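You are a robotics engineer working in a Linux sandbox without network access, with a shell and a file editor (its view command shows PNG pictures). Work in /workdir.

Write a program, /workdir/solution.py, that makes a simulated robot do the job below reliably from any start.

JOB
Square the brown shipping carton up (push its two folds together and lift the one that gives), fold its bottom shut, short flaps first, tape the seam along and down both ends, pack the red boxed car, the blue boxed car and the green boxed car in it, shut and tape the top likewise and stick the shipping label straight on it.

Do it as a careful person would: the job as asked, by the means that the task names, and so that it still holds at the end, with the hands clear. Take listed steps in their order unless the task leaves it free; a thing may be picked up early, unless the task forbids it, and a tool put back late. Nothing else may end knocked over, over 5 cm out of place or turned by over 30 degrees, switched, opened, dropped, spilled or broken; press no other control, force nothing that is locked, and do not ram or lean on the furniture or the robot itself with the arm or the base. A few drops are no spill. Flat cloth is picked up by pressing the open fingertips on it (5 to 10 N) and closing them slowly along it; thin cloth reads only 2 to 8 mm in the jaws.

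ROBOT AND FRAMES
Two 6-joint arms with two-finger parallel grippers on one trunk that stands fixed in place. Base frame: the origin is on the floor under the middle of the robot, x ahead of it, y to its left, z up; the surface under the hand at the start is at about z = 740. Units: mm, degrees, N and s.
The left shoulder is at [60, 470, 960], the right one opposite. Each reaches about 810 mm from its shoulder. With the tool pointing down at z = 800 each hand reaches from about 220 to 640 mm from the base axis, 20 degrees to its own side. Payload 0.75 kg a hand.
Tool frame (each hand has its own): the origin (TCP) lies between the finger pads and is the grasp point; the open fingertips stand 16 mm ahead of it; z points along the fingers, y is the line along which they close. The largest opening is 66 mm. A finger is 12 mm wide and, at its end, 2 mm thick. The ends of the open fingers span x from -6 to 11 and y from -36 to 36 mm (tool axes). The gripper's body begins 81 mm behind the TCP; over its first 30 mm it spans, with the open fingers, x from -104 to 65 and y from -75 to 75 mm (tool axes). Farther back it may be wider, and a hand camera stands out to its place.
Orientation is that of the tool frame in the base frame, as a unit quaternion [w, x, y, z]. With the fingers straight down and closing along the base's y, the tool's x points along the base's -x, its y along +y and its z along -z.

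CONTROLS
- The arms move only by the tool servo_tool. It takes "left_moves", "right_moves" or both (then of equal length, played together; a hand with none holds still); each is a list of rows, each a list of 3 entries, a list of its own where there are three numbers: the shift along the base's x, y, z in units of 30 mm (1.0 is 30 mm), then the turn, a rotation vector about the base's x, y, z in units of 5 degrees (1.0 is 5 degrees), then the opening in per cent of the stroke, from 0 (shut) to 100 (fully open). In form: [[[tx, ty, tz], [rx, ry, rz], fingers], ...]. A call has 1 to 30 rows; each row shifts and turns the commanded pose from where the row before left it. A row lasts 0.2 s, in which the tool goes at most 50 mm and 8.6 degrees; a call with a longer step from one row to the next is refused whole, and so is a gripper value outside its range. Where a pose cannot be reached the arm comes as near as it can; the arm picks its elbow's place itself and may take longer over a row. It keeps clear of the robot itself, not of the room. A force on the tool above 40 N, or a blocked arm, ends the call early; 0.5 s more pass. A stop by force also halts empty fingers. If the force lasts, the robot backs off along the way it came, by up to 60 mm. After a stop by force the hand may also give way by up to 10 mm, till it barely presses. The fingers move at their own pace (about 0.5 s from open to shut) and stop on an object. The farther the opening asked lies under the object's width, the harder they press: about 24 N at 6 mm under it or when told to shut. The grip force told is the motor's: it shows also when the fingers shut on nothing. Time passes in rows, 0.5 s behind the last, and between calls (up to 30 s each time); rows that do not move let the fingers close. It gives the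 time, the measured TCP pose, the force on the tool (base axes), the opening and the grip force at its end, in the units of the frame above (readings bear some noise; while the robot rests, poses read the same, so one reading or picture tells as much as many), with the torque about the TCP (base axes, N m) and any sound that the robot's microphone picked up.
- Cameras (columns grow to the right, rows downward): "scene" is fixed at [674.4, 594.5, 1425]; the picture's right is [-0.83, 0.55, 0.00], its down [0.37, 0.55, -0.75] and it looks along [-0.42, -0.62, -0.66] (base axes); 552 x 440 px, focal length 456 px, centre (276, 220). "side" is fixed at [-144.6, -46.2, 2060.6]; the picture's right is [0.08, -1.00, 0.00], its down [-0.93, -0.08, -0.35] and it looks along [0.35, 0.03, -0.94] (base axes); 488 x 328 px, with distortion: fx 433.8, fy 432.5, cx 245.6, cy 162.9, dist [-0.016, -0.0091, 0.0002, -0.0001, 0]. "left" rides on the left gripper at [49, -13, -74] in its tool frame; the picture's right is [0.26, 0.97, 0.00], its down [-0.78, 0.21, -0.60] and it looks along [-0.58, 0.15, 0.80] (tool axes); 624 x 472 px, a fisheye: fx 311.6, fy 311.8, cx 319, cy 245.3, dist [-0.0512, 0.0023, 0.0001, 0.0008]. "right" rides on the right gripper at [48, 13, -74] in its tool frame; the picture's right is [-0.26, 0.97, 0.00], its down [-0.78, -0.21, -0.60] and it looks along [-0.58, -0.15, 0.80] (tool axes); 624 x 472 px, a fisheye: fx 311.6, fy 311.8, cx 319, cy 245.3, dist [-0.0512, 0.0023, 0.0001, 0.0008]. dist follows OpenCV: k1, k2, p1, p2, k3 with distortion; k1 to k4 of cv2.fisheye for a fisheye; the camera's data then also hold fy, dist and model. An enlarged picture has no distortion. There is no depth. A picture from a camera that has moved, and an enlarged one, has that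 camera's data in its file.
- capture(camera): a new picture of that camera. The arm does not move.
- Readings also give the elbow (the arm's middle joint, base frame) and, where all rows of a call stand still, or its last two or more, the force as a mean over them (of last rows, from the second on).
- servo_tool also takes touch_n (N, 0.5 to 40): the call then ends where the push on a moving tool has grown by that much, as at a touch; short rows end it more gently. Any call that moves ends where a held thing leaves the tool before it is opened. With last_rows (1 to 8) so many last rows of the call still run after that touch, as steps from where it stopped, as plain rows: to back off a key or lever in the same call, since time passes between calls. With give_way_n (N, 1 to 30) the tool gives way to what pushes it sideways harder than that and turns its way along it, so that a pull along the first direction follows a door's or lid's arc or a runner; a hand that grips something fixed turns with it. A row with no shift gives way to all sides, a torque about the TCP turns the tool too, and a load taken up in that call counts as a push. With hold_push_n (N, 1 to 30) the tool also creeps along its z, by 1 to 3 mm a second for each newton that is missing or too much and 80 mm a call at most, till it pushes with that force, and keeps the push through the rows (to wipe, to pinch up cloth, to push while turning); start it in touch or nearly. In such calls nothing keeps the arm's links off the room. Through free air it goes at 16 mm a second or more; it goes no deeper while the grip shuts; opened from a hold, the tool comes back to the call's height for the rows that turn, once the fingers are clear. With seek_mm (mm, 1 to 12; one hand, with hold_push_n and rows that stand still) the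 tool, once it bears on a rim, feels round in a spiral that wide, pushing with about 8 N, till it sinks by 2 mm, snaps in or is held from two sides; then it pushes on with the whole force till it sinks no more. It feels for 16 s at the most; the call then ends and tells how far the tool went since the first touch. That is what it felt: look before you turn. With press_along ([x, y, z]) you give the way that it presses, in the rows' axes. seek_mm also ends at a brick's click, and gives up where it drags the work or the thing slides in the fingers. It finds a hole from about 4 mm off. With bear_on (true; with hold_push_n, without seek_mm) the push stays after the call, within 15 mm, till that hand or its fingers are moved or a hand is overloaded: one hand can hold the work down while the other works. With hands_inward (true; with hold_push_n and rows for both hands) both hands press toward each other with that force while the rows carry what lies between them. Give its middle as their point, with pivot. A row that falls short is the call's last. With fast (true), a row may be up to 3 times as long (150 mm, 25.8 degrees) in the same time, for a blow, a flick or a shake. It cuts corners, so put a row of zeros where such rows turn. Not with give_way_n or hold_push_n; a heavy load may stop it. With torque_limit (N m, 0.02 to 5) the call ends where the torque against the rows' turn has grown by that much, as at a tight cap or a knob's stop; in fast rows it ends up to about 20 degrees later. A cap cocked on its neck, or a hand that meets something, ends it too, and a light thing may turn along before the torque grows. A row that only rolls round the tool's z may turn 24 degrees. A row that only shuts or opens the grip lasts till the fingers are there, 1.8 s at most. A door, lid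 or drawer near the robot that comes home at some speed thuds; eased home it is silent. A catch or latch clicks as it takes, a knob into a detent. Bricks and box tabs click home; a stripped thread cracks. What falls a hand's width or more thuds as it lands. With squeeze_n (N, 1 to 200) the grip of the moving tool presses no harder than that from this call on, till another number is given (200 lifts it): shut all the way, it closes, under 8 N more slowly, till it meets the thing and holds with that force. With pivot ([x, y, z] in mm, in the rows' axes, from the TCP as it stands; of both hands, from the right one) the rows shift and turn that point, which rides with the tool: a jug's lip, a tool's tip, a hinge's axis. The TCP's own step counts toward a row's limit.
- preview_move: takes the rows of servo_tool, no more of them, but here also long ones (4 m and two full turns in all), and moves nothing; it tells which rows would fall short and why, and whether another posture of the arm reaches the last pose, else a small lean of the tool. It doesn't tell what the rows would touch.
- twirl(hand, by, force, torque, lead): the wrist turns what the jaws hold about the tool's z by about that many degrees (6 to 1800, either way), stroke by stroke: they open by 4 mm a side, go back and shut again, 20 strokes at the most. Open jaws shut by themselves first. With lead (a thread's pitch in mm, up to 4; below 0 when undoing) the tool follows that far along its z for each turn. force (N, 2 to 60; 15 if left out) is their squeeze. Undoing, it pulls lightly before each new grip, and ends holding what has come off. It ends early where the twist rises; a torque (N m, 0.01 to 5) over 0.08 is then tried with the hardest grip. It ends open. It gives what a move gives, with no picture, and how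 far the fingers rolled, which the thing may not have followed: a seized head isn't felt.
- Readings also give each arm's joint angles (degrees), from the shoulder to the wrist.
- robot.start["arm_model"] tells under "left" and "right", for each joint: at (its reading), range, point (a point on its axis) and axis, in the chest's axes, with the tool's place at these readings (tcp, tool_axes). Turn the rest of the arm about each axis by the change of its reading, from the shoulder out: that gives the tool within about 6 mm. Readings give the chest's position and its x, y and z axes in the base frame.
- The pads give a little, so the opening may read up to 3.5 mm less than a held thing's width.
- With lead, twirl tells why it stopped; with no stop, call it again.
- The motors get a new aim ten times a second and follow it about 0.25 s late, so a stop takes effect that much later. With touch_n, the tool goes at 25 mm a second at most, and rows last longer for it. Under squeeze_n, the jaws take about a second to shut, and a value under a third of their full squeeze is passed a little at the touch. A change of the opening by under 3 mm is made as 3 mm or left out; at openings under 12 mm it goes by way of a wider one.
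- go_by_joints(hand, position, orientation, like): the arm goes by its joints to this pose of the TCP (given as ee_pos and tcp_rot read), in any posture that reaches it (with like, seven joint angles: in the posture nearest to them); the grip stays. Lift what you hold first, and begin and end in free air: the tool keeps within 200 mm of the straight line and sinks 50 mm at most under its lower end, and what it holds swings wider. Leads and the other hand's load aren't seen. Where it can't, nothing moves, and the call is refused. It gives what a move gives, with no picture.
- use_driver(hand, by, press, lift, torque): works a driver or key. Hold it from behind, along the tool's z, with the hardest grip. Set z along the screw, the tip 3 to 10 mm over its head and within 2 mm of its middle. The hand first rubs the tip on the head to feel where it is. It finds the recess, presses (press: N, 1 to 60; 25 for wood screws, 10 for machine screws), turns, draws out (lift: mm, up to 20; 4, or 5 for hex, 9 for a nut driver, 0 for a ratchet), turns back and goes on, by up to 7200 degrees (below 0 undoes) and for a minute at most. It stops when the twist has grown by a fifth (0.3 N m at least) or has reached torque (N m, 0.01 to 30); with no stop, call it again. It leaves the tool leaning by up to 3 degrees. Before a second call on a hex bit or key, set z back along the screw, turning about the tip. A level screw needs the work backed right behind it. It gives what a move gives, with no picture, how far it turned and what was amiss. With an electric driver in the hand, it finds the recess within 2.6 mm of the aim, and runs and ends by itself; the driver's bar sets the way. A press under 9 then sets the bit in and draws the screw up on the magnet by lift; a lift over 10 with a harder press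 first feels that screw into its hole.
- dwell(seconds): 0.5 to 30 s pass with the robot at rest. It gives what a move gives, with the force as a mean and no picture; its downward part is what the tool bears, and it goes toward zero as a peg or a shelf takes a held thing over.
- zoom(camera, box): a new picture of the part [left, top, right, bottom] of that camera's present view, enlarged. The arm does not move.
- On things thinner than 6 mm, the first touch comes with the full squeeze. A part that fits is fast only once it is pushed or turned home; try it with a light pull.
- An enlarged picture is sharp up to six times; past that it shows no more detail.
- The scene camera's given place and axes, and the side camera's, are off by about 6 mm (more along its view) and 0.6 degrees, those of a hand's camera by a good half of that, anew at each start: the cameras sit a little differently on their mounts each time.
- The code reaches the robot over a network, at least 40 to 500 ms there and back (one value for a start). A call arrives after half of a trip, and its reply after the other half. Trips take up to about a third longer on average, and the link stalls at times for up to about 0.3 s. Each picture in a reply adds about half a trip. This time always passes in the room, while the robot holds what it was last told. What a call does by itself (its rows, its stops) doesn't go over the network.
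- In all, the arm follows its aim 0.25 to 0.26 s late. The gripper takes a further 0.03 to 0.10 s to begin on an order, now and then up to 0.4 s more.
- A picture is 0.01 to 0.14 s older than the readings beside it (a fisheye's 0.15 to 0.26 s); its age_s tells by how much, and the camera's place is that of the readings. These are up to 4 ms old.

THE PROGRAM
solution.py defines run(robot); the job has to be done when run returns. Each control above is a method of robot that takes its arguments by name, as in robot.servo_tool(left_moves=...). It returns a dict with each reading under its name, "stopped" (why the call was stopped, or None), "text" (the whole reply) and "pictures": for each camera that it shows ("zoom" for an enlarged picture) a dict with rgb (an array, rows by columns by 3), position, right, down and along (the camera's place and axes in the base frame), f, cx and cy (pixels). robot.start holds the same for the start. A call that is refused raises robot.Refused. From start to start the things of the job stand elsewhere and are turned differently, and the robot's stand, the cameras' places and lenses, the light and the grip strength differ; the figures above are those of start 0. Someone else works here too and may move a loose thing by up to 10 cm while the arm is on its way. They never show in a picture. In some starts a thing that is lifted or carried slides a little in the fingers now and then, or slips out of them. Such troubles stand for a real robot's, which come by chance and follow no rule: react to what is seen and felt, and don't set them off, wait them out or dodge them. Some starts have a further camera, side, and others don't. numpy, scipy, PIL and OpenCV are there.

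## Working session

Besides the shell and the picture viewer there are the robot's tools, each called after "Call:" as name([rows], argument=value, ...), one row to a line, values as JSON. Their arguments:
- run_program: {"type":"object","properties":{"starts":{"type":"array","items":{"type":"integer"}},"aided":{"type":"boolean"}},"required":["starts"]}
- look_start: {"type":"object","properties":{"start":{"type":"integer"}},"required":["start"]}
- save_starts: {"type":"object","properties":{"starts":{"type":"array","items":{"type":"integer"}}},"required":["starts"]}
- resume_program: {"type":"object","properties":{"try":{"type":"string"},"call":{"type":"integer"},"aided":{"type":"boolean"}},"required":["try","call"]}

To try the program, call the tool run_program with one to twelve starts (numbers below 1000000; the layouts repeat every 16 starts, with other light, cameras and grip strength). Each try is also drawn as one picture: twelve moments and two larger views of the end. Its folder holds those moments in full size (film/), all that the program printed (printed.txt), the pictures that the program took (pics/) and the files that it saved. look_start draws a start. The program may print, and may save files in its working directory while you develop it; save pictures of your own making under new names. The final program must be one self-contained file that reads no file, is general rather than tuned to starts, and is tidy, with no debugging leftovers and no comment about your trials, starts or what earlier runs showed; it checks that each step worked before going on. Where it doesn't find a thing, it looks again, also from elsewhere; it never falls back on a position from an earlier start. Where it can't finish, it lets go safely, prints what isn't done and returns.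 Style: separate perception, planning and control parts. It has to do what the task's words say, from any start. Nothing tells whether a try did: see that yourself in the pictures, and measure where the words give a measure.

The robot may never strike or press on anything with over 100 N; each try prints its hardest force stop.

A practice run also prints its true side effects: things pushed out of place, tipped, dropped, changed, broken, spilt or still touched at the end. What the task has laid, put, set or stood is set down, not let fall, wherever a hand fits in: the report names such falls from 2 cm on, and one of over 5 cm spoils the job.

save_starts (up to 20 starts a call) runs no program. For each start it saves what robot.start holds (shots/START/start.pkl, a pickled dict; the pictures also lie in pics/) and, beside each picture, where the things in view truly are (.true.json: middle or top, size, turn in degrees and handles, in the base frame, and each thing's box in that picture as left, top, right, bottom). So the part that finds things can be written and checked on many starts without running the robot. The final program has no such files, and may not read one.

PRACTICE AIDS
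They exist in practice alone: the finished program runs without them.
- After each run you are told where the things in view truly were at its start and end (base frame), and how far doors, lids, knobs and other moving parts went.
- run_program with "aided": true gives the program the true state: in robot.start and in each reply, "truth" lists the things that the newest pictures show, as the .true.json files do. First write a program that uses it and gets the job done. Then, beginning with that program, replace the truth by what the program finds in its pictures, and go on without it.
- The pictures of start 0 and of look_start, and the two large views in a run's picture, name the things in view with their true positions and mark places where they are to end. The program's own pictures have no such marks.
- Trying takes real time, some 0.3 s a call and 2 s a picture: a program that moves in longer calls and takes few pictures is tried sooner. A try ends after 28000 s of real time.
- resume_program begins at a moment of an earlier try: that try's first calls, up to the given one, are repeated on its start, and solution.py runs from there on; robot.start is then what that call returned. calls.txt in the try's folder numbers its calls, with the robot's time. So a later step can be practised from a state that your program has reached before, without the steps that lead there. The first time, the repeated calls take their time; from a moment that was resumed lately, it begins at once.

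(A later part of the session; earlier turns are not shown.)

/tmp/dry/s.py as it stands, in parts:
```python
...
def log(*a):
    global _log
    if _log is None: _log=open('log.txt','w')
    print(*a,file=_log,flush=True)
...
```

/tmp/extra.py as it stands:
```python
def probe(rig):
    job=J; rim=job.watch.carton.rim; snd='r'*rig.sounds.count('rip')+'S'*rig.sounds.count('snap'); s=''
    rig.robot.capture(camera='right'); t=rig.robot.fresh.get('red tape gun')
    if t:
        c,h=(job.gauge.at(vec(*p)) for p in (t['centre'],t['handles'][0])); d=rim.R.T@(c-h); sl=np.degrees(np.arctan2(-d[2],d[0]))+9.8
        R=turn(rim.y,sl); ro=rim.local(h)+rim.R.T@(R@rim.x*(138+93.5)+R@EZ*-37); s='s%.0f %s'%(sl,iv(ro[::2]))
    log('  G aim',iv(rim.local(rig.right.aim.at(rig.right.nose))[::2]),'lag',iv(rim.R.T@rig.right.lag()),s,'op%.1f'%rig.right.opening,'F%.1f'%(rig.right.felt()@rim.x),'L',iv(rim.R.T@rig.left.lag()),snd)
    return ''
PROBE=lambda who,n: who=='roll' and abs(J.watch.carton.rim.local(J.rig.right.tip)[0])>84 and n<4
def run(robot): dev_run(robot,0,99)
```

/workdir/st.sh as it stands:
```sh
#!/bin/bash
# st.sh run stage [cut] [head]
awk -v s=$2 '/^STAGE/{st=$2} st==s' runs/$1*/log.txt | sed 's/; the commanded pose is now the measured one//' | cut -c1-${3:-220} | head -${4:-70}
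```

View /workdir/m.png

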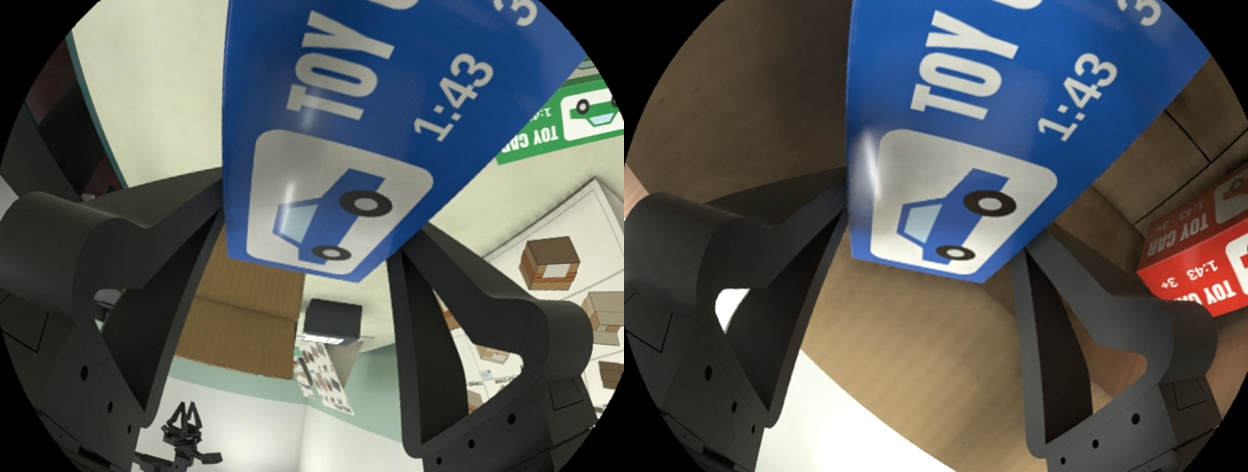

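```bash
cd /workdir && python3 - <<'E'
import re,glob
o=[]
for f in sorted(glob.glob('runs/112*/log.txt')+glob.glob('runs/107*/log.txt')+glob.glob('runs/09[01]*/log.txt')):
    r=[]
    for l in open(f):
        m=re.match(r"  fit in_hand (red|blue|green) (\d+)l.* d \[(.*?)\] a(\S+) .*tilt(\d+)?",l)
        if m: r.append(m[1][0]+'/'.join('%.0f'%float(x) for x in m[3].split())+':'+m[4][2:])
    if r: print(f[5:16],' '.join(r))
E
./st.sh 112_start38 8 | cut -c1-170 | head -24; sed -n 1,135p src/d_shape.py
```

```text
091_start10 r-2/2/1:90 r-2/3/0:71 b-2/1/0:91 b0/1/1:66 g-1/0/-1:68 g-1/1/-1:71
107_start32 r1/1/-0:64 r2/2/0:66 b-1/-0/0:90 b0/0/1:90 g-2/-0/-0:73 g1/0/0:72
107_start33 r-4/0/-0:82 r-3/1/6:81 b-1/2/0:85 b-1/3/0:72 g-1/1/-1:65 g-1/2/-1:66
107_start34 r-1/1/0:88 r-0/2/-0:86 b0/2/0:61 b-1/2/0:65 g-0/0/-0:86 g-1/1/-0:66
107_start36 r0/2/-1:62 r1/4/-2:73 b0/-0/0:84 b1/-0/0:84 g-1/-0/0:64 g0/0/1:68
107_start37 r1/0/1:61 r-2/0/0:59 b-2/1/-0:81 b0/0/4:63 g-0/1/1:59 g1/2/1:59
112_start38 r1/1/0:70 r2/0/4:62 b0/1/1:63 b-0/2/1:67 g-1/1/0:65 g-0/2/0:57
112_start39 r-2/0/-0:87 r1/1/2:60 b1/-0/1:57 b0/-1/0:65 g1/0/1:54 g2/-0/1:57
112_start40 r-1/1/-0:74 r-1/2/-0:63 b-1/-0/1:88 b1/0/1:87 g-0/-0/1:85 g0/-0/1:81
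112_start41 r-1/0/-0:68 r-1/1/0:73 b3/-1/2:74 b15/-4/-3:56
112_start42 r1/1/0:72 r0/1/-0:91 b-1/2/0:84 b0/1/1:65 g-2/-1/-1:89 g-1/0/-0:89
STAGE 8 packing the blue car call 480 clock 950.4 cpu 111
  chose best_place (405,9,848)-115 20
  fit find blue 0483l (445,350,762)97 d [-1.  -0.2 -0. ] a0.50 err(-1,1,0) 0 tilt0
  spot blue (445,350,762)90
  fit find blue 0483l (444,350,762)97 d [-0.5 -0.4  7.4] a0.50 err(-2,1,0) 0 tilt0
  fit stayed blue 0485l (447,348,762)97 d [ 2.1 -1.8 -0. ] a0.92 err(1,-1,0) 0 tilt0
   do reach_for 2169 #486 (0,1,0)
   do reach_for 2171 #489 (0,1,1)
   grip left 34 50.4 24.1N
    ! 491 servo_tool stopped in row 5 (left hand): the held thing left the tool []
  TROUBLE 491 stopped in row 5 (left hand): the held thing left the tool @ pack:2609 pack_car:2654 take_car:2624 lift:2182 perf:2881 perform:1692
   do lift 2182 #491 (0,0,0)
  vote in_carton card 0497l 0.66
  vote in_carton blue 0497l -1.00
  chose best_place (405,9,848)-115 20
  fit find blue 0499l (447,346,762)97 d [ 1.2 -2.4 -0.3] a0.46 err(-1,0,0) -0 tilt0
  spot blue (445,345,762)100
  fit find blue 0499l (447,347,762)97 d [ 2.   1.6 -3.3] a0.49 err(-1,1,0) -0 tilt0
  fit stayed blue 0504l (449,345,762)97 d [ 2.4 -2.   0.1] a0.91 err(1,-1,0) -0 tilt0
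   do reach_for 2169 #505 (1,0,1)
   do reach_for 2171 #507 (-1,2,-2)
   grip left 34 50.4 23.7N
   do lift 2182 #511 (-4,0,-1)
  fit in_hand blue 0512l (452,346,862)97 d [0.1 0.7 0.7] a0.63 err(0,0,0) -1 tilt0


# ---------------------------------------------------------------- perception: fitting shapes to pictures
#
# A shape is a list of parts, painted in turn; a part is a set of flat faces of one stuff.

RING = 24
Part = namedtuple("Part", "stuff rings weight", defaults=[1.0])
Fit = namedtuple("Fit", "frame values agreement")


def ring(corners):
    """Points round a face, close enough to follow the bends of a fisheye."""
    corners = np.asarray(corners, float)
    return np.linspace(corners, np.roll(corners, -1, 0), RING // len(corners), endpoint=False, axis=1).reshape(-1, 3)


def sheet(low, high, z):
    return ring([(low[0], low[1], z), (high[0], low[1], z), (high[0], high[1], z), (low[0], high[1], z)])[None]


def disc(x, y, z, radius):
    return np.array([vec(x, y, z) + radius * heading(a) for a in np.arange(RING) * 360 / RING])[None]


def prism(top, depth, sides=4):
    """A face and the walls that hang under it."""
    upper = top[0, ::RING // sides]
    return np.concatenate([top, [ring([a, b, b - depth * EZ, a - depth * EZ])
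                                 for a, b in zip(upper, np.roll(upper, 1, 0))]])


def painted(view, shape, frame, border=0):
    """Which part, counted from 1, each pixel shows within a window of the picture; and that window."""
    outlines = [view.pixels(frame.at(part.rings)) for part in shape]
    every = np.concatenate(outlines).reshape(-1, 2)
    low = np.clip(every.min(0) - 1 - border, 0, view.size - 1).astype(int)
    high = np.clip(every.max(0) + 2 + border, low + 1, view.size).astype(int)
    canvas = np.zeros((high - low)[::-1], np.uint8)
    for number, faces in enumerate(outlines, 1):
        for face in np.int32(np.clip(faces - low, -2000, 2000) * 16):
            cv2.fillPoly(canvas, [face], number, cv2.LINE_8, 4)
    return canvas, np.s_[low[1]:high[1], low[0]:high[0]]


def support(views, shape, frame):
    """The sum of the votes of all pixels that a shape covers."""
    total = 0.0
    for view in views:
        canvas, window = painted(view, shape, frame)
        total += sum(part.weight * float(ballot(view, part.stuff)[window][canvas == number].sum())
                     for number, part in enumerate(shape, 1))
    return total


def agreement(views, shape, frame):
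    """How well the pictures bear out a shape's outline: 1 where all agrees, 0 where nothing does."""
    votes, count = 0.0, 150.0
    for view in views:
        canvas, window = painted(view, shape, frame, 8)
        for stuff in {part.stuff for part in shape}:
            own = np.isin(canvas, [n for n, part in enumerate(shape, 1) if part.stuff == stuff])
            depth = ndimage.distance_transform_edt(own) - ndimage.distance_transform_edt(~own)
            band = (np.abs(depth) > 1.2) & (np.abs(depth) < 4.5) & own.any()
            cast = ballot(view, stuff)[window]
            inner, outer = cast[band & own], cast[band & ~own]
            told = min(np.abs(inner).sum(), np.abs(outer).sum())
            if told > 0:
                votes += told * (inner.sum() / np.abs(inner).sum() - outer.sum() / np.abs(outer).sum()) / 2
                count += told
    return votes / count


def mean_vote(views, stuff, points):
    """From 1 where all points show a stuff to -1 where none does; 0 where they aren't seen."""
    votes = [sample(ballot(view, stuff), pixels) * view.inside(pixels) for view in views for pixels in [view.pixels(points)]]
    return float(np.sum(votes) / (np.abs(votes).sum() + 1))


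def facing_views(views, point, outward):
    return [view for view in views if unit(view.pose.p - point) @ outward > 0.3]


def fit_shape(views, model, spread):
    """The values, near zero, for which the shape and frame that model gives suit the pictures best."""
    spread = np.asarray(spread, float)

    def cost(x):
        return 3 * x @ x - support(views, *model(x * spread))

    x = np.zeros(len(spread))
    for step in (1.0, -0.4, 0.15):
        simplex = x + step * np.eye(len(x) + 1, len(x), -1)
        x = minimize(cost, x, method="Nelder-Mead", options=dict(
            initial_simplex=simplex, xatol=abs(step) / 12, fatol=np.inf, maxfev=70 * len(x))).x
    shape, frame = model(x * spread)
    return Fit(frame, x * spread, agreement(views, shape, frame))


def slid(frame, values):
    """A frame shifted on the table and turned about its upright."""
    return Pose(frame.p + vec(values[0], values[1], 0), rot_z(values[2]) @ frame.R)


def fit_on_table(views, shape, frame, spread=(10, 10, 6)):
    return fit_shape(views, lambda values: (shape, slid(frame, values)), spread)


def fit_held(views, shape, frame, pivot, spread):
    """Fit a thing that may have shifted and turned about a point of its own; a spread of 0 rules that motion out."""
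    free = np.eye(6)[np.flatnonzero(spread)]
    return fit_shape(views, lambda values: (shape, frame @ Pose(pivot) @ nudge(values @ free) @ Pose(-pivot)),
                     free @ spread)


def spot(views, shape, height, yaws, near=None, taken=()):
    """Rough frame of a shape whose origin is at this height: on the table or near a point, but not at taken ones."""
    cell = 5.0
    xs, ys = np.arange(0, 950, cell), np.arange(-700, 700, cell)
    reach = int(max(np.hypot(*part.rings.T[:2]).max() for part in shape) / cell) + 6
    plans = []
    for part in shape:
        votes, told = np.zeros((2, len(xs), len(ys)), np.float32)
        level = Pose((0, 0, height + (part.rings[..., 2].min() + part.rings[..., 2].max()) / 2))
        for view in views:
            plan, seen = plan_view(view, ballot(view, part.stuff), level, xs, ys)
            votes += plan * seen
            told += np.abs(plan) * seen
        plans.append(votes / (told + 0.3))
    X, Y = np.meshgrid(xs, ys, indexing="ij")
    allowed = (X > 150) & (np.abs(Y) < 560) if near is None else np.hypot(X - near[0], Y - near[1]) < 160
    for point in taken:
        allowed &= np.hypot(X - point[0], Y - point[1]) > 70
    best = (-np.inf, None)
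    for yaw in yaws:
```

```bash
cd /workdir && wc -l src/*.py && cat x.sh && cat src/p_job.py | head -420
```

```text
   247 src/a_geom.py
    80 src/b_cam.py
   208 src/c_perc.py
   269 src/d_shape.py
   181 src/dev.py
   158 src/f_space.py
    61 src/g_post.py
   484 src/h_plan.py
   328 src/k_ctrl.py
   208 src/m_look.py
   738 src/p_job.py
  2962 total
#!/bin/bash
# x.sh first last [ck] [python line] : build solution.py for a dev run
if [ -n "$3" ]; then ck=",ck='$3'"; fi
printf "%s\ndef run(robot): dev_run(robot,$1,$2$ck)\n" "$4" > /tmp/extra.py; ./mk.sh /tmp/extra.py


# ---------------------------------------------------------------- the job

BOTH_HANDS = {"left": 50, "right": 50}
# Two fingertips on one side and one on the other all bear, however the hands are aligned.
THREE_POINTS = {"left": 42, "right": 12}
DRAGGING_HANDS = {"left": 14, "right": 14}
HOOKING = 56
LONG_FLAP_HANDS = {"right": 0, "left": 50}
FOLDING_STATIONS = stations((380, 405, 355, 430), (10, -25, 40, -60), (-108, -96, -120), RIM_ON_FLAPS)
RAISING_STATIONS = stations((380, 355, 405, 330), (10, -25, 45, -60), (-92, -80, -104), RIM_ON_FLAPS)
PACKING_STATIONS = (stations((405, 430, 380), (10, 40, -20), (-115, -125), RIM_ON_BOTTOM)
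                    + stations((370, 340, 400), (10, 40, -20), (10, 0), RIM_ON_BOTTOM))
TAPING_STATIONS = stations((350, 335, 365, 380), (-55, -35, -70, -15, 5), (-30, -34, -26, -21), RIM_ON_FLAPS)


class Job:
    def __init__(self, robot):
        self.rig = Rig(robot)
        self.watch = Watch(self.rig)
        self.grips = {}
        self.carried = {}
        self.held = None
        self.gun_home = self.gun_stand = None
        self.gun_is_home = True
        self.drags, self.springback = 0, SPRINGBACK

    def stages(self):
        return [("finding the things", self.watch.survey),
                ("making room", self.make_room),
                ("squaring the carton up", self.square_up),
                ("folding the bottom's short flaps", self.fold_short_flaps),
                ("folding the bottom's long flaps", self.fold_long_flaps),
                ("taping the bottom", self.tape),
                ("turning the carton over", self.turn_over),
                *[(f"packing the {name}", partial(self.pack, name)) for name in CARS],
                ("folding the top's short flaps", self.fold_short_flaps),
                ("folding the top's long flaps", self.fold_long_flaps),
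                ("taping the top", self.tape),
                ("sticking the label on", self.stick_label),
                ("putting the gun back", self.return_gun)]

    # ------------------------------------------------------------ what the stages share

    def attempt(self, act, tries=3):
        """Act, and after trouble get clear and act again."""
        for left in reversed(range(tries)):
            try:
                return act()
            except Trouble:
                if not left:
                    raise
                self.get_clear()

    def achieve(self, act, done, failure):
        """Work on the carton and look at it, till it is as wanted."""
        for _ in range(3):
            try:
                act()
            except Trouble as trouble:
                failure = str(trouble)
                self.get_clear()
            self.watch.see_carton()
            if done(self.watch.carton):
                return
        raise Trouble(failure)

    def get_clear(self):
        """Open the empty hands, note what has been lost, and draw back."""
        for side, arm in self.rig.arms.items():
            if len(arm.burden) and arm.opening < arm.grip + 2:
                arm.hold()
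            if not len(arm.burden) and arm.grip < max(10, arm.opening - 2):
                self.rig.grip(side, arm.opening + 25)
        self.rig.back_off(*SIDES)

    def carton_room(self, carton, *rims):
        return self.rig.clearance([carton_box(carton._replace(rim=rim)) for rim in rims], ("carton",))

    def best_drag(self, start, goal, spots):
        return choose([((spot, lean), abs(lean - 20) / 5) for spot in spots for lean in (20, 10, 32, 45)],
                      lambda way: self.rig.ease(dragging_steps(start, goal, *way), DRAGGING_HANDS, ("carton", "table")))

    def dragging(self, start, goal, spots):
        way, _ = self.best_drag(start, goal, spots)
        if way is None:
            raise Trouble("it is out of reach")
        return dragging_steps(start, goal, *way)

    def at_carton(self, plan, grips, nose=TIP_MIDDLE):
        """Bring the hands to the start of the steps that plan gives, and see that the carton is still there."""
        rig, watch = self.rig, self.watch
        for side in grips:
            if not len(rig.arms[side].burden):
                rig.arms[side].nose = nose
        for _ in range(3):
            steps = plan(watch.carton)
            rig.begin(steps, grips, ("carton", "table"))
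            views = [rig.look(side) for side in grips if not len(rig.arms[side].burden)]
            if watch.carton_stayed(views or watch.look_from("right", watch.carton.rim.p, 360, 45, toward=-90)):
                return steps
            if not watch.carton_moved():
                break
        steps = plan(watch.carton)
        rig.begin(steps, grips, ("carton", "table"))
        return steps

    def best_grip(self, name, place, grips, opening):
        side = THINGS[name].side
        return choose(grips, lambda grip: self.rig.ease(taking_steps(side, place, grip), {side: opening}, (name, "table")))

    def reach_for(self, name, grips, opening):
        """Put the fingers round a thing, by the best of the grips."""
        rig, watch, side = self.rig, self.watch, THINGS[name].side
        rig.arms[side].hold()
        before = None
        for _ in range(4):
            place = watch.places[name]
            grip, _ = self.best_grip(name, place, grips, opening)
            if grip is None:
                raise Trouble(f"the {name} is out of reach")
            rig.begin(taking_steps(side, place, grip), {side: opening}, (name, "table"))
            if watch.stayed(name) or before and within(place, before, 5, 3):
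                steps = taking_steps(side, watch.places[name], grip)
                rig.perform(steps[:1])
                rig.settle(side, within=1)
                rig.perform(steps[1:2], lag=12)
                rig.settle(side)
                self.grips[name] = grip
                return
            before = place
            watch.find(name)
        raise Trouble(f"the {name} does not stay put")

    def lift(self, name):
        self.watch.forget(name)
        self.carried[THINGS[name].side] = name
        self.rig.perform(taking_steps(THINGS[name].side, self.watch.places[name], self.grips[name])[2:])

    def set_down(self, name, place, opening):
        rig, side = self.rig, THINGS[name].side
        arm, steps = rig.arms[side], setting_steps(side, place, self.grips[name])
        rig.begin(steps, {side: arm.grip}, ("table",), pace=0.7)
        arm.nose = TIP_MIDDLE
        rig.perform([steps[1]._replace(pushes={side: -3 * EZ})])
        arm.hold()
        rig.move(grips={side: opening}, pushes={side: np.zeros(3)}, rest=2)
        self.watch.note(name, place)
        rig.perform(steps[:1])

    def let_go(self):
        """Put back what the hands hold, and take them clear."""
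        self.get_clear()
        for side, name in self.carried.items():
            if len(self.rig.arms[side].burden):
                self.set_down(name, self.watch.places[name], GUN_OPENING if name == "gun" else STROKE)
        self.rig.park(*SIDES)

    # ------------------------------------------------------------ squaring

    def make_room(self):
        """Lay the gun aside if it is where the carton will be worked on."""
        rig, watch = self.rig, self.watch
        for name in CARS:
            watch.find(name)
        watch.find("feeder")
        work = Carton(TAPING_STATIONS[0][0], RIM_ON_FLAPS, np.zeros(4))

        def rate(stand):
            yield 2 * rig.clearance(gun_boxes(stand).values(), ("gun", "carton")) - 10
            yield 2 * rig.clearance(gun_boxes(stand).values(), ("gun", "robot", "feeder")) - 10
            yield min(np.linalg.norm(stand.at(x, 0, 0)[:2] - work.rim.p[:2]) for x in (-157, 0, 150)) - 170
            room = Room("right", rig.right.errors, hand_balls("right", GUN_OPENING),
                        {**rig.room("right", ("gun", "table")).boxes, "work": carton_box(work)})
            yield room.best_posture(track(taking_steps("right", stand, GUN_GRIPS[0][0]), "right"), rig.right.posture)[1]

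        self.gun_home = watch.find("gun")
        stands = [(stand, cost + 10) for stand, cost in stations(
            range(260, 500, 35), range(-440, -290, 35), range(-170, 11, 20), 0, self.gun_home)
            if stand.at(GUN_BALLS[:, :3])[:, 1].min() > -480]
        stand, _ = choose(stands + [(self.gun_home, 0)], rate)
        if stand not in (None, self.gun_home):
            self.gun_stand = stand
            self.attempt(self.take_gun)
            self.lay_gun_down(stand)

    def square_up(self):
        """Open the flat carton, stand it up and bend it square; each look tells what is still to do."""
        watch = self.watch
        for _ in range(14):
            tube = watch.carton
            try:
                if tube.rim.z[2] > 0.9:
                    self.bend_square()
                elif tube.skew < 55 and self.best_raising(tube)[1] > 0:
                    self.stand_up()
                elif tube.skew < 81 or not self.drag_flat_carton():
                    self.push_folds()
            except Trouble:
                self.get_clear()
            watch.see_carton()
            if watch.carton.rim.z[2] > 0.9 and abs(watch.carton.skew) < 5:
                watch.square = True
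                return
            if tube.rim.z[2] > 0.9 and abs(watch.carton.skew) < 20:
                self.springback += watch.carton.skew * np.sign(tube.skew)
        raise Trouble("it does not stand square")

    def rate_standing(self, tube, rim):
        standing = tube._replace(rim=rim)
        yield self.carton_room(standing._replace(skew=SPRINGBACK), rim)
        yield from self.rig.ease(sum(bending_steps(standing, SPRINGBACK), []), BOTH_HANDS)
        yield 6 + min(self.rig.ease(short_flap_steps(rim)[0], BOTH_HANDS))

    def best_standing(self, tube):
        """Where the lying carton is best stood up."""
        middle = lowest_wall(tube) @ FLAT_TO_MIDDLE
        return choose([(rim, cost + abs(rim.p[1] - middle.p[1]) / 40) for rim, cost in RAISING_STATIONS],
                      partial(self.rate_standing, tube))[0]

    def best_raising(self, tube, place=None):
        """The place, the hand, and its dip and slant for standing the lying carton up."""
        def rate(way):
            yield room
            yield from self.rig.ease(sum(raising_steps(tube, *way), []), {way[1]: HOOKING})

        place = place or self.best_standing(tube) or RAISING_STATIONS[0][0]
        room = 12 + self.carton_room(tube, tipped(tube, 32).rim)
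        return choose([((place, *way), cost) for way, cost in RAISINGS], rate)

    def rate_opening(self, flat, angle, place, standing):
        steps = feeling_steps(flat) + sum(opening_steps(flat, angle, place), [])
        yield from self.rig.ease(steps, THREE_POINTS, ("carton", "table"))
        yield self.best_raising(lying_tube(place, 90 - SPRINGBACK), standing)[1]

    def drag_flat_carton(self):
        """Drag the flat carton to where it is best opened and stood up; false if it lies well already."""
        rig, watch = self.rig, self.watch
        here = lowest_wall(watch.carton) @ FLAT_TO_MIDDLE
        standing = self.best_standing(lying_tube(lowest_wall(watch.carton), 90 - SPRINGBACK))

        def flat_at(middle):
            return lying_tube(middle @ FLAT_TO_MIDDLE.inv(), FLAT_ANGLE)

        def rate(middle):
            flat = middle @ FLAT_TO_MIDDLE.inv()
            if middle is not here:
                yield 8 + self.carton_room(watch.carton, *[flat_at(frame).rim for frame in between(here, middle, 5)[1:]])
            yield from self.rate_opening(flat, FLAT_ANGLE, flat, standing)
            if middle is not here:
                yield self.best_drag(here, middle, FLAT_SPOTS)[1]

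        places = stations(range(385, 480, 22), range(-110, 101, 30), range(-106, -73, 8), here.p[2] - TABLE, here)
        goal, _ = choose([(place, 6 + 6 * self.drags + cost / 2) for place, cost in places] + [(here, 0)], rate, 14)
        if goal in (None, here):
            return False
        self.drags += 1
        steps = self.at_carton(lambda tube: self.dragging(lowest_wall(tube) @ FLAT_TO_MIDDLE, goal, FLAT_SPOTS),
                               DRAGGING_HANDS, BACK_EDGE)
        watch.expect(flat_at(goal))
        rig.perform(steps, lag=40)
        return True

    def push_folds(self):
        """Push the lying carton's folds together and lift the one that gives; it springs back to half open."""
        rig, watch = self.rig, self.watch
        steps = self.at_carton(lambda tube: feeling_steps(lowest_wall(tube)), THREE_POINTS, CAMERA_EDGE)
        flat, angle = lowest_wall(watch.carton), 90 - watch.carton.skew
        standing = self.best_standing(lying_tube(flat, 90 - SPRINGBACK))
        places = stations((410, 440), (0, 50, 100), (-92, -82), 0, flat)
        place, _ = choose([(place, 10 + cost) for place, cost in places] + [(flat, 0)],
                          lambda place: self.rate_opening(flat, angle, place, standing), 8)
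        if place is None:
            raise Trouble("it is out of reach")
        rig.perform(steps[:2])
        rig.settle(*SIDES, within=1)
        rig.perform(steps[2:])
        lifts = {side: -arm.lag()[2] for side, arm in rig.arms.items()}
        if max(lifts.values()) > 6.5:
            raise Trouble("a hand came down on it")
        giving, opening = (lifted(steps, lifts) for steps in opening_steps(flat, angle, place))
        rig.perform(giving[:1])
        rig.settle(*SIDES, within=0.6)
        rig.perform(giving[1:], lag=22)
        if (rig.left.lag() - rig.right.lag()) @ unit(rig.right.tip - rig.left.tip) > 9:
            rig.perform(giving[::-1])
            raise Trouble("its folds do not give")
        watch.expect(lying_tube(place, 90 - SPRINGBACK))
        rig.perform(opening[:4])
        rig.dwell(30)
        rig.perform(opening[4:])

    def stand_up(self):
        rig, watch = self.rig, self.watch
        way, _ = self.best_raising(watch.carton)
        place, side, *_ = way
        self.at_carton(lambda tube: sum(raising_steps(tube, *way), []), {side: HOOKING})
        hooking, carrying = raising_steps(watch.carton, *way)
        rig.perform(hooking, lag=12)
        rig.arms[side].grip = 0
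        rig.perform(carrying[:1])
        if not 0.5 < rig.grip(side, 0) < 8:
            raise Trouble("the flap is not between the fingers")
        watch.expect(watch.carton._replace(rim=place))
        rig.perform(carrying[1:-1])
        rig.grip(side, 40)
        rig.perform(carrying[-1:])

    def bend_square(self):
        rig, watch = self.rig, self.watch
        past = np.clip(self.springback, 25, 56)
        self.station_carton(RAISING_STATIONS, lambda rim: self.rate_standing(watch.carton, rim))
        self.at_carton(lambda tube: sum(bending_steps(tube, past), []), BOTH_HANDS)
        round_flaps, bending, away = bending_steps(watch.carton, past)
        rig.perform(round_flaps[:2], lag=12)
        rig.left.grip = rig.right.grip = 0
        rig.perform(round_flaps[2:])
        if not all(0.5 < rig.grip(side, 0) < 8 for side in SIDES):
            raise Trouble("a flap is not between the fingers")
        watch.expect(watch.carton._replace(skew=0.0))
        rig.perform(bending)
        rig.left.grip = rig.right.grip = 36
        rig.perform(away)

    # ------------------------------------------------------------ folding

    def best_pinch(self, carton, goal):
        return choose(FLAP_PINCHES, lambda pinch: self.rig.ease(sliding_steps(carton, goal, *pinch), {"right": 45}))

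    def station_carton(self, places, rate_work):
        """Slide the carton to the place where the next work is easiest, unless it stands well already."""
        rig, watch = self.rig, self.watch
        watch.carton = facing(watch.carton, heading(-60))

        def rate(rim):
            carton = watch.carton
            if rim is not carton.rim:
                yield 8 + self.carton_room(carton, *between(carton.rim, rim, 5)[1:])
            yield from rate_work(rim)
            if rim is not carton.rim:
                yield self.best_pinch(carton, rim)[1]

        def best_place():
            lowered = [(Pose(vec(*rim.p[:2], watch.carton.rim.p[2]), rim.R), cost + 9) for rim, cost in places]
            return choose(lowered + [(watch.carton.rim, 0)], rate)[0]

        def slide(goal):
            steps = self.at_carton(
                lambda carton: sliding_steps(carton, goal, *self.best_pinch(carton, goal)[0]), {"right": 45})
            rig.perform(steps[1:2])
            if rig.grip("right", 0) < 0.5:
                raise Trouble("the flap is not between the fingers")
            watch.expect(watch.carton._replace(rim=goal))
            rig.perform(steps[2:-1])
            rig.settle("right", within=2)
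            rig.grip("right", 40)
            rig.perform(steps[-1:])

        for _ in range(3):
            place = best_place()
            if place is None:
                raise Trouble("there is no room for it")
            if place is watch.carton.rim:
                return
            rig.park("left")
            self.achieve(partial(slide, place), lambda carton: within(carton.rim, place, 40, 15), "it does not slide")

    def fold_short_flaps(self):
        rig, watch = self.rig, self.watch

        def fold():
            steps = self.at_carton(lambda carton: short_flap_steps(carton.rim, min(0, *carton.flaps[::2]))[0], BOTH_HANDS)
            rig.perform(steps[:-1])
            rig.perform(steps[-1:], lag=14)
            rig.dwell(10)
            rig.perform(short_flap_steps(watch.carton.rim)[1])
            watch.expect(with_flaps(watch.carton, False, 80))

        self.station_carton(FOLDING_STATIONS, lambda rim: rig.ease(short_flap_steps(rim)[0], BOTH_HANDS))
        self.achieve(fold, lambda carton: min(carton.flaps[::2]) > 75, "a short flap stays up")

    def fold_long_flaps(self):
        rig, watch = self.rig, self.watch

        def rate(rim):
            slopes, room = self.best_slopes(rim, HANGING_GUN)
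            yield room + 4 - GUN_SLOPES.get(slopes, 0)
            yield from rig.ease(one_hand("left", [behind_the_gun(rim, 40), behind_the_gun(rim, 3)]), {"left": 0})
            yield from rig.ease(sum(long_flap_steps(rim, -20)[:2], []), LONG_FLAP_HANDS)
            room = Room("right", rig.right.errors, hand_balls("right", GUN_OPENING),
                        {"carton": carton_box(watch.carton._replace(rim=rim, flaps=np.full(4, 50)))})
            yield room.best_posture(track(taking_steps("right", watch.places["gun"], GUN_GRIPS[0][0]), "right"), rig.right.posture)[1]

        def fold():
            rig.perform(self.at_carton(
                lambda carton: sum(long_flap_steps(carton.rim, min(0, *carton.flaps[1::2]))[:2], []), LONG_FLAP_HANDS)[:7])
            rim = watch.carton.rim
            for _ in range(9):
                rig.dwell(6)
                if (rig.right.lag() - rig.left.lag()) @ rim.y < -3:
                    break
            _, shut, away = long_flap_steps(rim)
            rig.perform(shut, lag=20)
            rig.dwell(8)
            rig.perform(away)
            watch.expect(with_flaps(watch.carton, True, 53))

        self.station_carton(TAPING_STATIONS, rate)
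        self.achieve(fold, lambda carton: min(carton.flaps[1::2]) > 35, "a long flap stays up")

    # ------------------------------------------------------------ taping

    def return_gun(self):
        if not self.gun_is_home:
            self.attempt(self.take_gun)
            self.lay_gun_down(self.best_home(self.watch.carton)[0] or self.gun_home)
        self.rig.park(*SIDES)

    def lay_gun_down(self, place):
```

```bash
cd /workdir && sed -n 420,740p src/p_job.py
```

```text
    def lay_gun_down(self, place):
        self.set_down("gun", place, GUN_OPENING)
        self.gun_is_home = place is not self.gun_stand

    def best_home(self, carton):
        """The place, within a hand's breadth of where the gun lay at first, at which it is easiest to set down."""
        rig, home = self.rig, self.gun_home
        room = Room("right", rig.right.errors, hand_balls("right", GUN_OPENING),
                    {**rig.room("right", ("table", "gun")).boxes, "carton": carton_box(carton)})
        places = [(home.shifted(shift * heading(way)).turned(EZ, swing), shift / 4 + abs(swing) / 3)
                  for shift, way in [(0, 0)] + list(product((15, 30), range(0, 360, 60))) for swing in (0, -9, 9, -18, 18)]
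        return choose(places, lambda place: [
            room.best_posture(track(setting_steps("right", place, self.grips["gun"]), "right"), rig.right.posture)[1],
            2 * room.block_gaps(placed(place, GUN_BALLS)).min()])

    def tape(self):
        """Lay strips, each with a fresh grip, till one is both heard and seen to be whole."""
        for push in (10, 12, 10):
            self.attempt(self.take_gun)
            try:
                heard = self.run_tape(push)
            except Trouble:
                heard = False
                self.rig.back_off("right", by=100)
                self.get_clear()
            self.lay_gun_down(self.gun_stand or self.gun_home)
            self.watch.see_carton()
            seen = min(self.watch.carton.flaps[1::2]) > 65 and self.watch.taped()
            if heard and seen:
                return
        if not (heard or seen):
            raise Trouble("the tape does not hold")

    def hold_gun(self, held):
        self.held = held
        self.rig.right.hold(placed(held, GUN_BALLS), (0.25, held.at(10, 10, 25)), held.at(ROLLER))

    def take_gun(self):
        self.reach_for("gun", GUN_GRIPS, GUN_OPENING)
        if self.gun_is_home:
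            self.gun_home, self.gun_is_home = self.watch.places["gun"], False
        if not 17 < self.rig.grip("right", 0) < 36:
            raise Trouble("the gun's handle is not between the fingers")
        self.hold_gun(HANGING_GUN)
        self.lift("gun")
        if not 17 < self.rig.right.opening < 27:
            self.set_down("gun", self.watch.places["gun"], GUN_OPENING)
            raise Trouble("the gun sits askew between the fingers")

    def best_slopes(self, rim, held):
        hand = np.concatenate([hand_balls("right", 22), placed(held, GUN_BALLS)])

        def rate(slopes):
            poses = track(gun_steps(rim, held, sum(tape_stroke(*slopes), [])), "right")
            yield self.rig.best_posture("right", poses, ("carton", "gun"), hand)[1]

        return choose(GUN_SLOPES.items(), rate, 12)

    def best_stroke(self, rim, push):
        slopes, _ = self.best_slopes(rim, self.held)
        if slopes is None:
            raise Trouble("the seam is out of reach")
        return tape_stroke(*slopes, push)

    def see_gun_in_hand(self, *cameras):
        views = [self.rig.look(camera) for camera in cameras]
        self.hold_gun(self.watch.in_hand("right", GUN, self.held, PINCH, (3, 0, 4, 0, 6, 3), views) or self.held)

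    def run_tape(self, push):
        """Lay a strip up the far end, along the seam and down the near end; true if it is heard to run unbroken."""
        rig, watch, arm = self.rig, self.watch, self.rig.right
        self.at_carton(lambda carton: one_hand("left", [over_both_flaps(carton.rim, h) for h in (65, 3)]), {"left": 54})
        rim = watch.carton.rim
        rig.perform(one_hand("left", [over_both_flaps(rim, 3)], -19 * EZ, 30))
        watch.expect(with_flaps(watch.carton, True, 90))

        def roll(part, left=None, raised=0.0):
            rig.sounds = ""
            rig.perform(gun_steps(rim.shifted(0, 0, raised), self.held, part, left), lag=38)
            return rig.sounds

        def roll_on_wall(onto, along, left):
            return roll(onto, left), roll(along, left, roller_sunk(arm.pose @ self.held, arm.lag(), rim))

        rig.begin(gun_steps(rim, self.held, sum(self.best_stroke(rim, push), [])), {"right": 0}, pace=0.7)
        self.see_gun_in_hand(*SIDES)
        stroke = self.best_stroke(rim, push)
        roll(stroke.before_far)
        rig.settle("right")
        far = roll_on_wall(stroke.onto_far, stroke.up_far, 3.5 * rim.x - 22 * EZ)
        between_walls = roll(stroke.off_far, -19 * EZ)
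        if "rip" not in far[1]:
            raise Trouble("the tape does not catch")
        self.see_gun_in_hand("right")
        between_walls += roll(stroke.onto_top)

        rig.perform(one_hand("left", [rig.left.aim.advanced(-60)], np.zeros(3), 120))
        rig.begin(one_hand("left", [behind_the_gun(rim, 60).shifted(80 * rim.y), behind_the_gun(rim, 3)]), {"left": 0})
        between_walls += roll(stroke.along_top)
        rig.perform(one_hand("left", [behind_the_gun(rim, 30)], speed=100))
        rig.settle("left")
        rig.perform(one_hand("left", [behind_the_gun(rim, 3)], -16 * EZ, 30))
        between_walls += roll(stroke.to_edge, -19 * EZ)
        near = roll_on_wall(stroke.onto_near, stroke.down_near, -3.5 * rim.x - 22 * EZ)
        roll(stroke.tear_off, -19 * EZ)
        rig.perform(one_hand("left", [rig.left.aim.advanced(-60)], np.zeros(3), 120))
        return "rip" in near[1] and "snap" not in far[1] + between_walls + near[0]

    # ------------------------------------------------------------ turning over

    def turn_over(self):
        rig, watch = self.rig, self.watch
        rim = watch.carton.rim
        body = set_on_table(Pose(rim.p, rim.R @ rot_y(180)))
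        watch.know(open_carton(body))

        def rate(way):
            (lying, *first), (upright, *second) = turning_over(body, *way)
            yield 8 + self.carton_room(watch.carton, lying @ BODY_TO_RIM, upright @ BODY_TO_RIM)
            yield from rig.ease(quarter_turn(body, lying, *first), THREE_POINTS)
            yield from rig.ease(quarter_turn(lying, upright, *second), THREE_POINTS)

        def roll(goal, *press):
            steps = self.at_carton(lambda carton: quarter_turn(carton.rim @ BODY_TO_RIM.inv(), goal, *press), THREE_POINTS)
            watch.expect(open_carton(goal))
            rig.perform(steps)

        def spread():
            rig.perform(self.at_carton(lambda carton: spreading_steps(carton.rim), BOTH_HANDS, BACK_EDGE))
            watch.expect(with_flaps(watch.carton, True, -20))

        way, _ = choose([((station, sense), cost) for sense in (1, -1)
                         for station, cost in stations((385, 365, 405), (-15, -45, 15), (-8, -20, 6), 0)], rate)
        if way is None:
            raise Trouble("there is no room for it")
        for goal, *press in turning_over(body, *way):
            self.achieve(partial(roll, goal, *press), lambda carton: carton.rim.z @ goal.z > 0.9, "it does not roll")
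        watch.carton = facing(watch.carton, heading(-60))
        self.achieve(spread, lambda carton: max(carton.flaps[1::2]) < -8, "its flaps do not spread")
        rig.park("right")

    # ------------------------------------------------------------ packing

    def pack(self, name):
        for _ in range(5):
            try:
                self.pack_car(name)
            except Trouble:
                self.let_go()
            if self.watch.in_carton(name):
                return
        raise Trouble("it does not get into the carton")

    def take_car(self, name, grips):
        """Pick a car up; returns its frame in the tool's, and its size as it lies."""
        rig, arm = self.rig, self.rig.left
        self.reach_for(name, grips, STROKE)
        if not 38 < rig.grip("left", 34) < 62:
            raise Trouble(f"the {name} is not between the fingers")
        held = self.grips[name].level.inv()
        arm.hold(Box(held, CAR).balls(), (0.06, held.p))
        self.lift(name)
        size = CAR if arm.opening > 46 else CAR[[0, 2, 1]]
        return held @ Pose((0, 0, (size[2] - CAR[2]) / 2)), size

    def shift_car(self, name):
        """Move a car to where the hand can take it as it must for packing."""
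        rig, here = self.rig, self.watch.places[name]

        def rate(place):
            yield rig.clearance([Box(place, CAR)], ()) - 12
            yield from rig.ease(setting_steps("left", place, self.grips[name]), {"left": STROKE}, ("table",))
            yield self.best_grip(name, place, PACKING_GRIPS, STROKE)[1]

        self.take_car(name, SHIFTING_GRIPS)
        places = stations(range(300, 580, 45), range(190, 430, 45), yaw_of(here.x) + np.arange(-90, 91, 30),
                          CAR[2] / 2, here)
        self.set_down(name, choose([(place, cost / 3) for place, cost in places], rate)[0] or here, STROKE)

    def pack_car(self, name):
        rig, watch, number = self.rig, self.watch, list(CARS).index(name)

        def rate(rim):
            for later in range(number, 3):
                yield from rig.ease(packing_steps(watch.carton._replace(rim=rim), CAR, later, PACKING_GRIPS[0][0].level.inv()),
                                    {"left": STROKE}, ("carton", "table"))

        self.station_carton(PACKING_STATIONS, rate)
        rig.park("right")
        if self.best_grip(name, watch.find(name), PACKING_GRIPS, STROKE)[1] < 3:
            self.shift_car(name)
        self.stow_car(name, number, *self.take_car(name, PACKING_GRIPS))

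    def stow_car(self, name, number, held, size):
        rig, watch, arm = self.rig, self.watch, self.rig.left
        inward = held @ Pose(R=rot_z(0 if held.x[0] > 0 else 180))

        def check_hold():
            seen = watch.in_hand("left", car_shape(CARS[name], size), inward, inward.local(vec(0, 0, 6)),
                                 (4, 0, 3, 0, 12, 0), [rig.look("left")])
            if seen is None or not within(seen, inward, 12, 8):
                raise Trouble(f"the {name} slips in the fingers")

        check_hold()
        steps = self.at_carton(lambda carton: packing_steps(carton, size, number, inward), {"left": arm.grip})
        rig.perform(steps[1:2])
        rig.settle("left")
        check_hold()
        rig.perform(steps[2:], lag=20)
        arm.hold()
        rig.grip("left", STROKE if number < 2 else arm.opening + 7)
        rig.perform(one_hand("left", [arm.aim.advanced(-25), steps[0].hands["left"]], speed=90))

    # ------------------------------------------------------------ the label

    def best_labelling(self, rim):
        """The hand's slant and the side of its camera with which the label is best taken and laid."""
        def rate(way):
            laying = laying_steps(label_seat(rim), label_hand(0, *way).inv())
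            yield from self.rig.ease(laying + leaving_steps(label_seat(rim), laying[-1].hands["right"]), {"right": 14})
            yield self.best_grip("feeder", self.watch.places["feeder"], label_grips(*way), 22)[1]

        return choose([((slant, camera), abs(slant) / 8) for slant in range(-12, 43, 6) for camera in (1, -1)], rate)

    def place_shut_carton(self):
        """Drag the carton to where it can be labelled and is clear of the gun's place, unless it stands so."""
        rig, watch = self.rig, self.watch

        def rate(rim):
            here = watch.carton.rim
            if rim is not here:
                yield 8 + self.carton_room(watch.carton, *between(here, rim, 4)[1:])
            if not self.gun_is_home:
                yield self.best_home(watch.carton._replace(rim=rim))[1]
            yield from rig.ease(dabbing_steps(rim, DABS[0]) + dabbing_steps(rim, DABS[-1]), {"left": 44})
            yield self.best_labelling(rim)[1]
            if rim is not here:
                yield self.best_drag(here, rim, TOP_SPOTS)[1]

        def drag(goal):
            steps = self.at_carton(lambda carton: self.dragging(carton.rim.advanced(2), goal.advanced(2), TOP_SPOTS),
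                                   DRAGGING_HANDS, BACK_EDGE)
            watch.expect(watch.carton._replace(rim=goal))
            rig.perform(steps, lag=40)

        for _ in range(3):
            places = stations((360, 330, 400), (60, 20, 100, 140), (-55, -40, -70), RIM_ON_BOTTOM)
            goal, _ = choose([(rim, cost + 12) for rim, cost in places] + [(watch.carton.rim, 0)], rate)
            if goal in (None, watch.carton.rim):
                return
            self.achieve(partial(drag, goal), lambda carton: True, "it does not slide")

    def stick_label(self):
        rig, watch = self.rig, self.watch
        self.place_shut_carton()
        held = self.attempt(self.take_label)
        rim = watch.carton.rim
        seat = label_seat(rim)
        laying = laying_steps(seat, held)
        rig.perform(laying[:2])
        rig.settle("right", within=1)
        rig.perform(laying[2:])
        rig.right.hold()

        rig.begin(one_hand("left", [on_label(rim, DABS[0], 50), on_label(rim, DABS[-1], 0)]), {"left": 44})
        rig.perform(dabbing_steps(rim, DABS[0])[:-1])
        rig.grip("right", 14)
        rig.perform(leaving_steps(seat, laying[-1].hands["right"]))
        rig.park("right")
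        rig.perform(dabbing_steps(rim, DABS[0])[-1:] + [step for along in DABS[1:] for step in dabbing_steps(rim, along)])
        rig.perform(one_hand("left", [on_label(rim, DABS[-1], 70)]))
        straight = watch.label_lies(seat)
        rig.park("left")
        if not straight:
            raise Trouble("it is not seen to lie straight")

    def take_label(self):
        """Bring the label from the feeder to above its seat; returns its frame in the tool's."""
        rig, watch = self.rig, self.watch
        way, _ = self.best_labelling(watch.carton.rim)
        if way is None:
            raise Trouble("it is out of reach")
        held = label_hand(0, *way).inv()
        if not len(rig.right.burden):
            rig.park("left")
            watch.find("feeder")
            self.reach_for("feeder", label_grips(*way), 22)
            rig.grip("right", 0)
            rig.perform([taking_steps("right", watch.places["feeder"], self.grips["feeder"])[2]._replace(speed=40)])
            rig.right.hold(placed(held, LABEL_BALLS))
        for _ in range(3):
            seat = label_seat(watch.carton.rim)
            rig.begin(laying_steps(seat, held), {"right": 0}, pace=0.6)
            views = watch.look_from("left", seat.at(0, 0, 30), 270, 65)
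            seen = watch.in_hand("right", LABEL, drooping(held), LABEL_PINCH, (3, 3, 0, 6, 0, 3), views)
            if watch.carton_stayed(views) or not watch.carton_moved():
                break
        if seen is None:
            rig.right.hold()
            raise Trouble("it is not between the fingers")
        slip = held.inv() @ seen
        twist = yaw_of(slip.x)
        return held @ Pose(slip.at(LABEL_PINCH), rot_z(twist * ramp(abs(twist), 3, 9))) @ Pose(-LABEL_PINCH)


def run(robot):
    job = Job(robot)
    stages = job.stages()
    for number, (name, stage) in enumerate(stages):
        try:
            stage()
        except (Trouble, robot.Refused) as trouble:
            print(f"Gave up {name}: {trouble}. Not done: " + "; ".join(name for name, _ in stages[number:]))
            try:
                job.let_go()
            except (Trouble, robot.Refused) as further:
                print(f"The hands are not clear: {further}")
            return
    print("The carton is packed, taped and labelled.")
```

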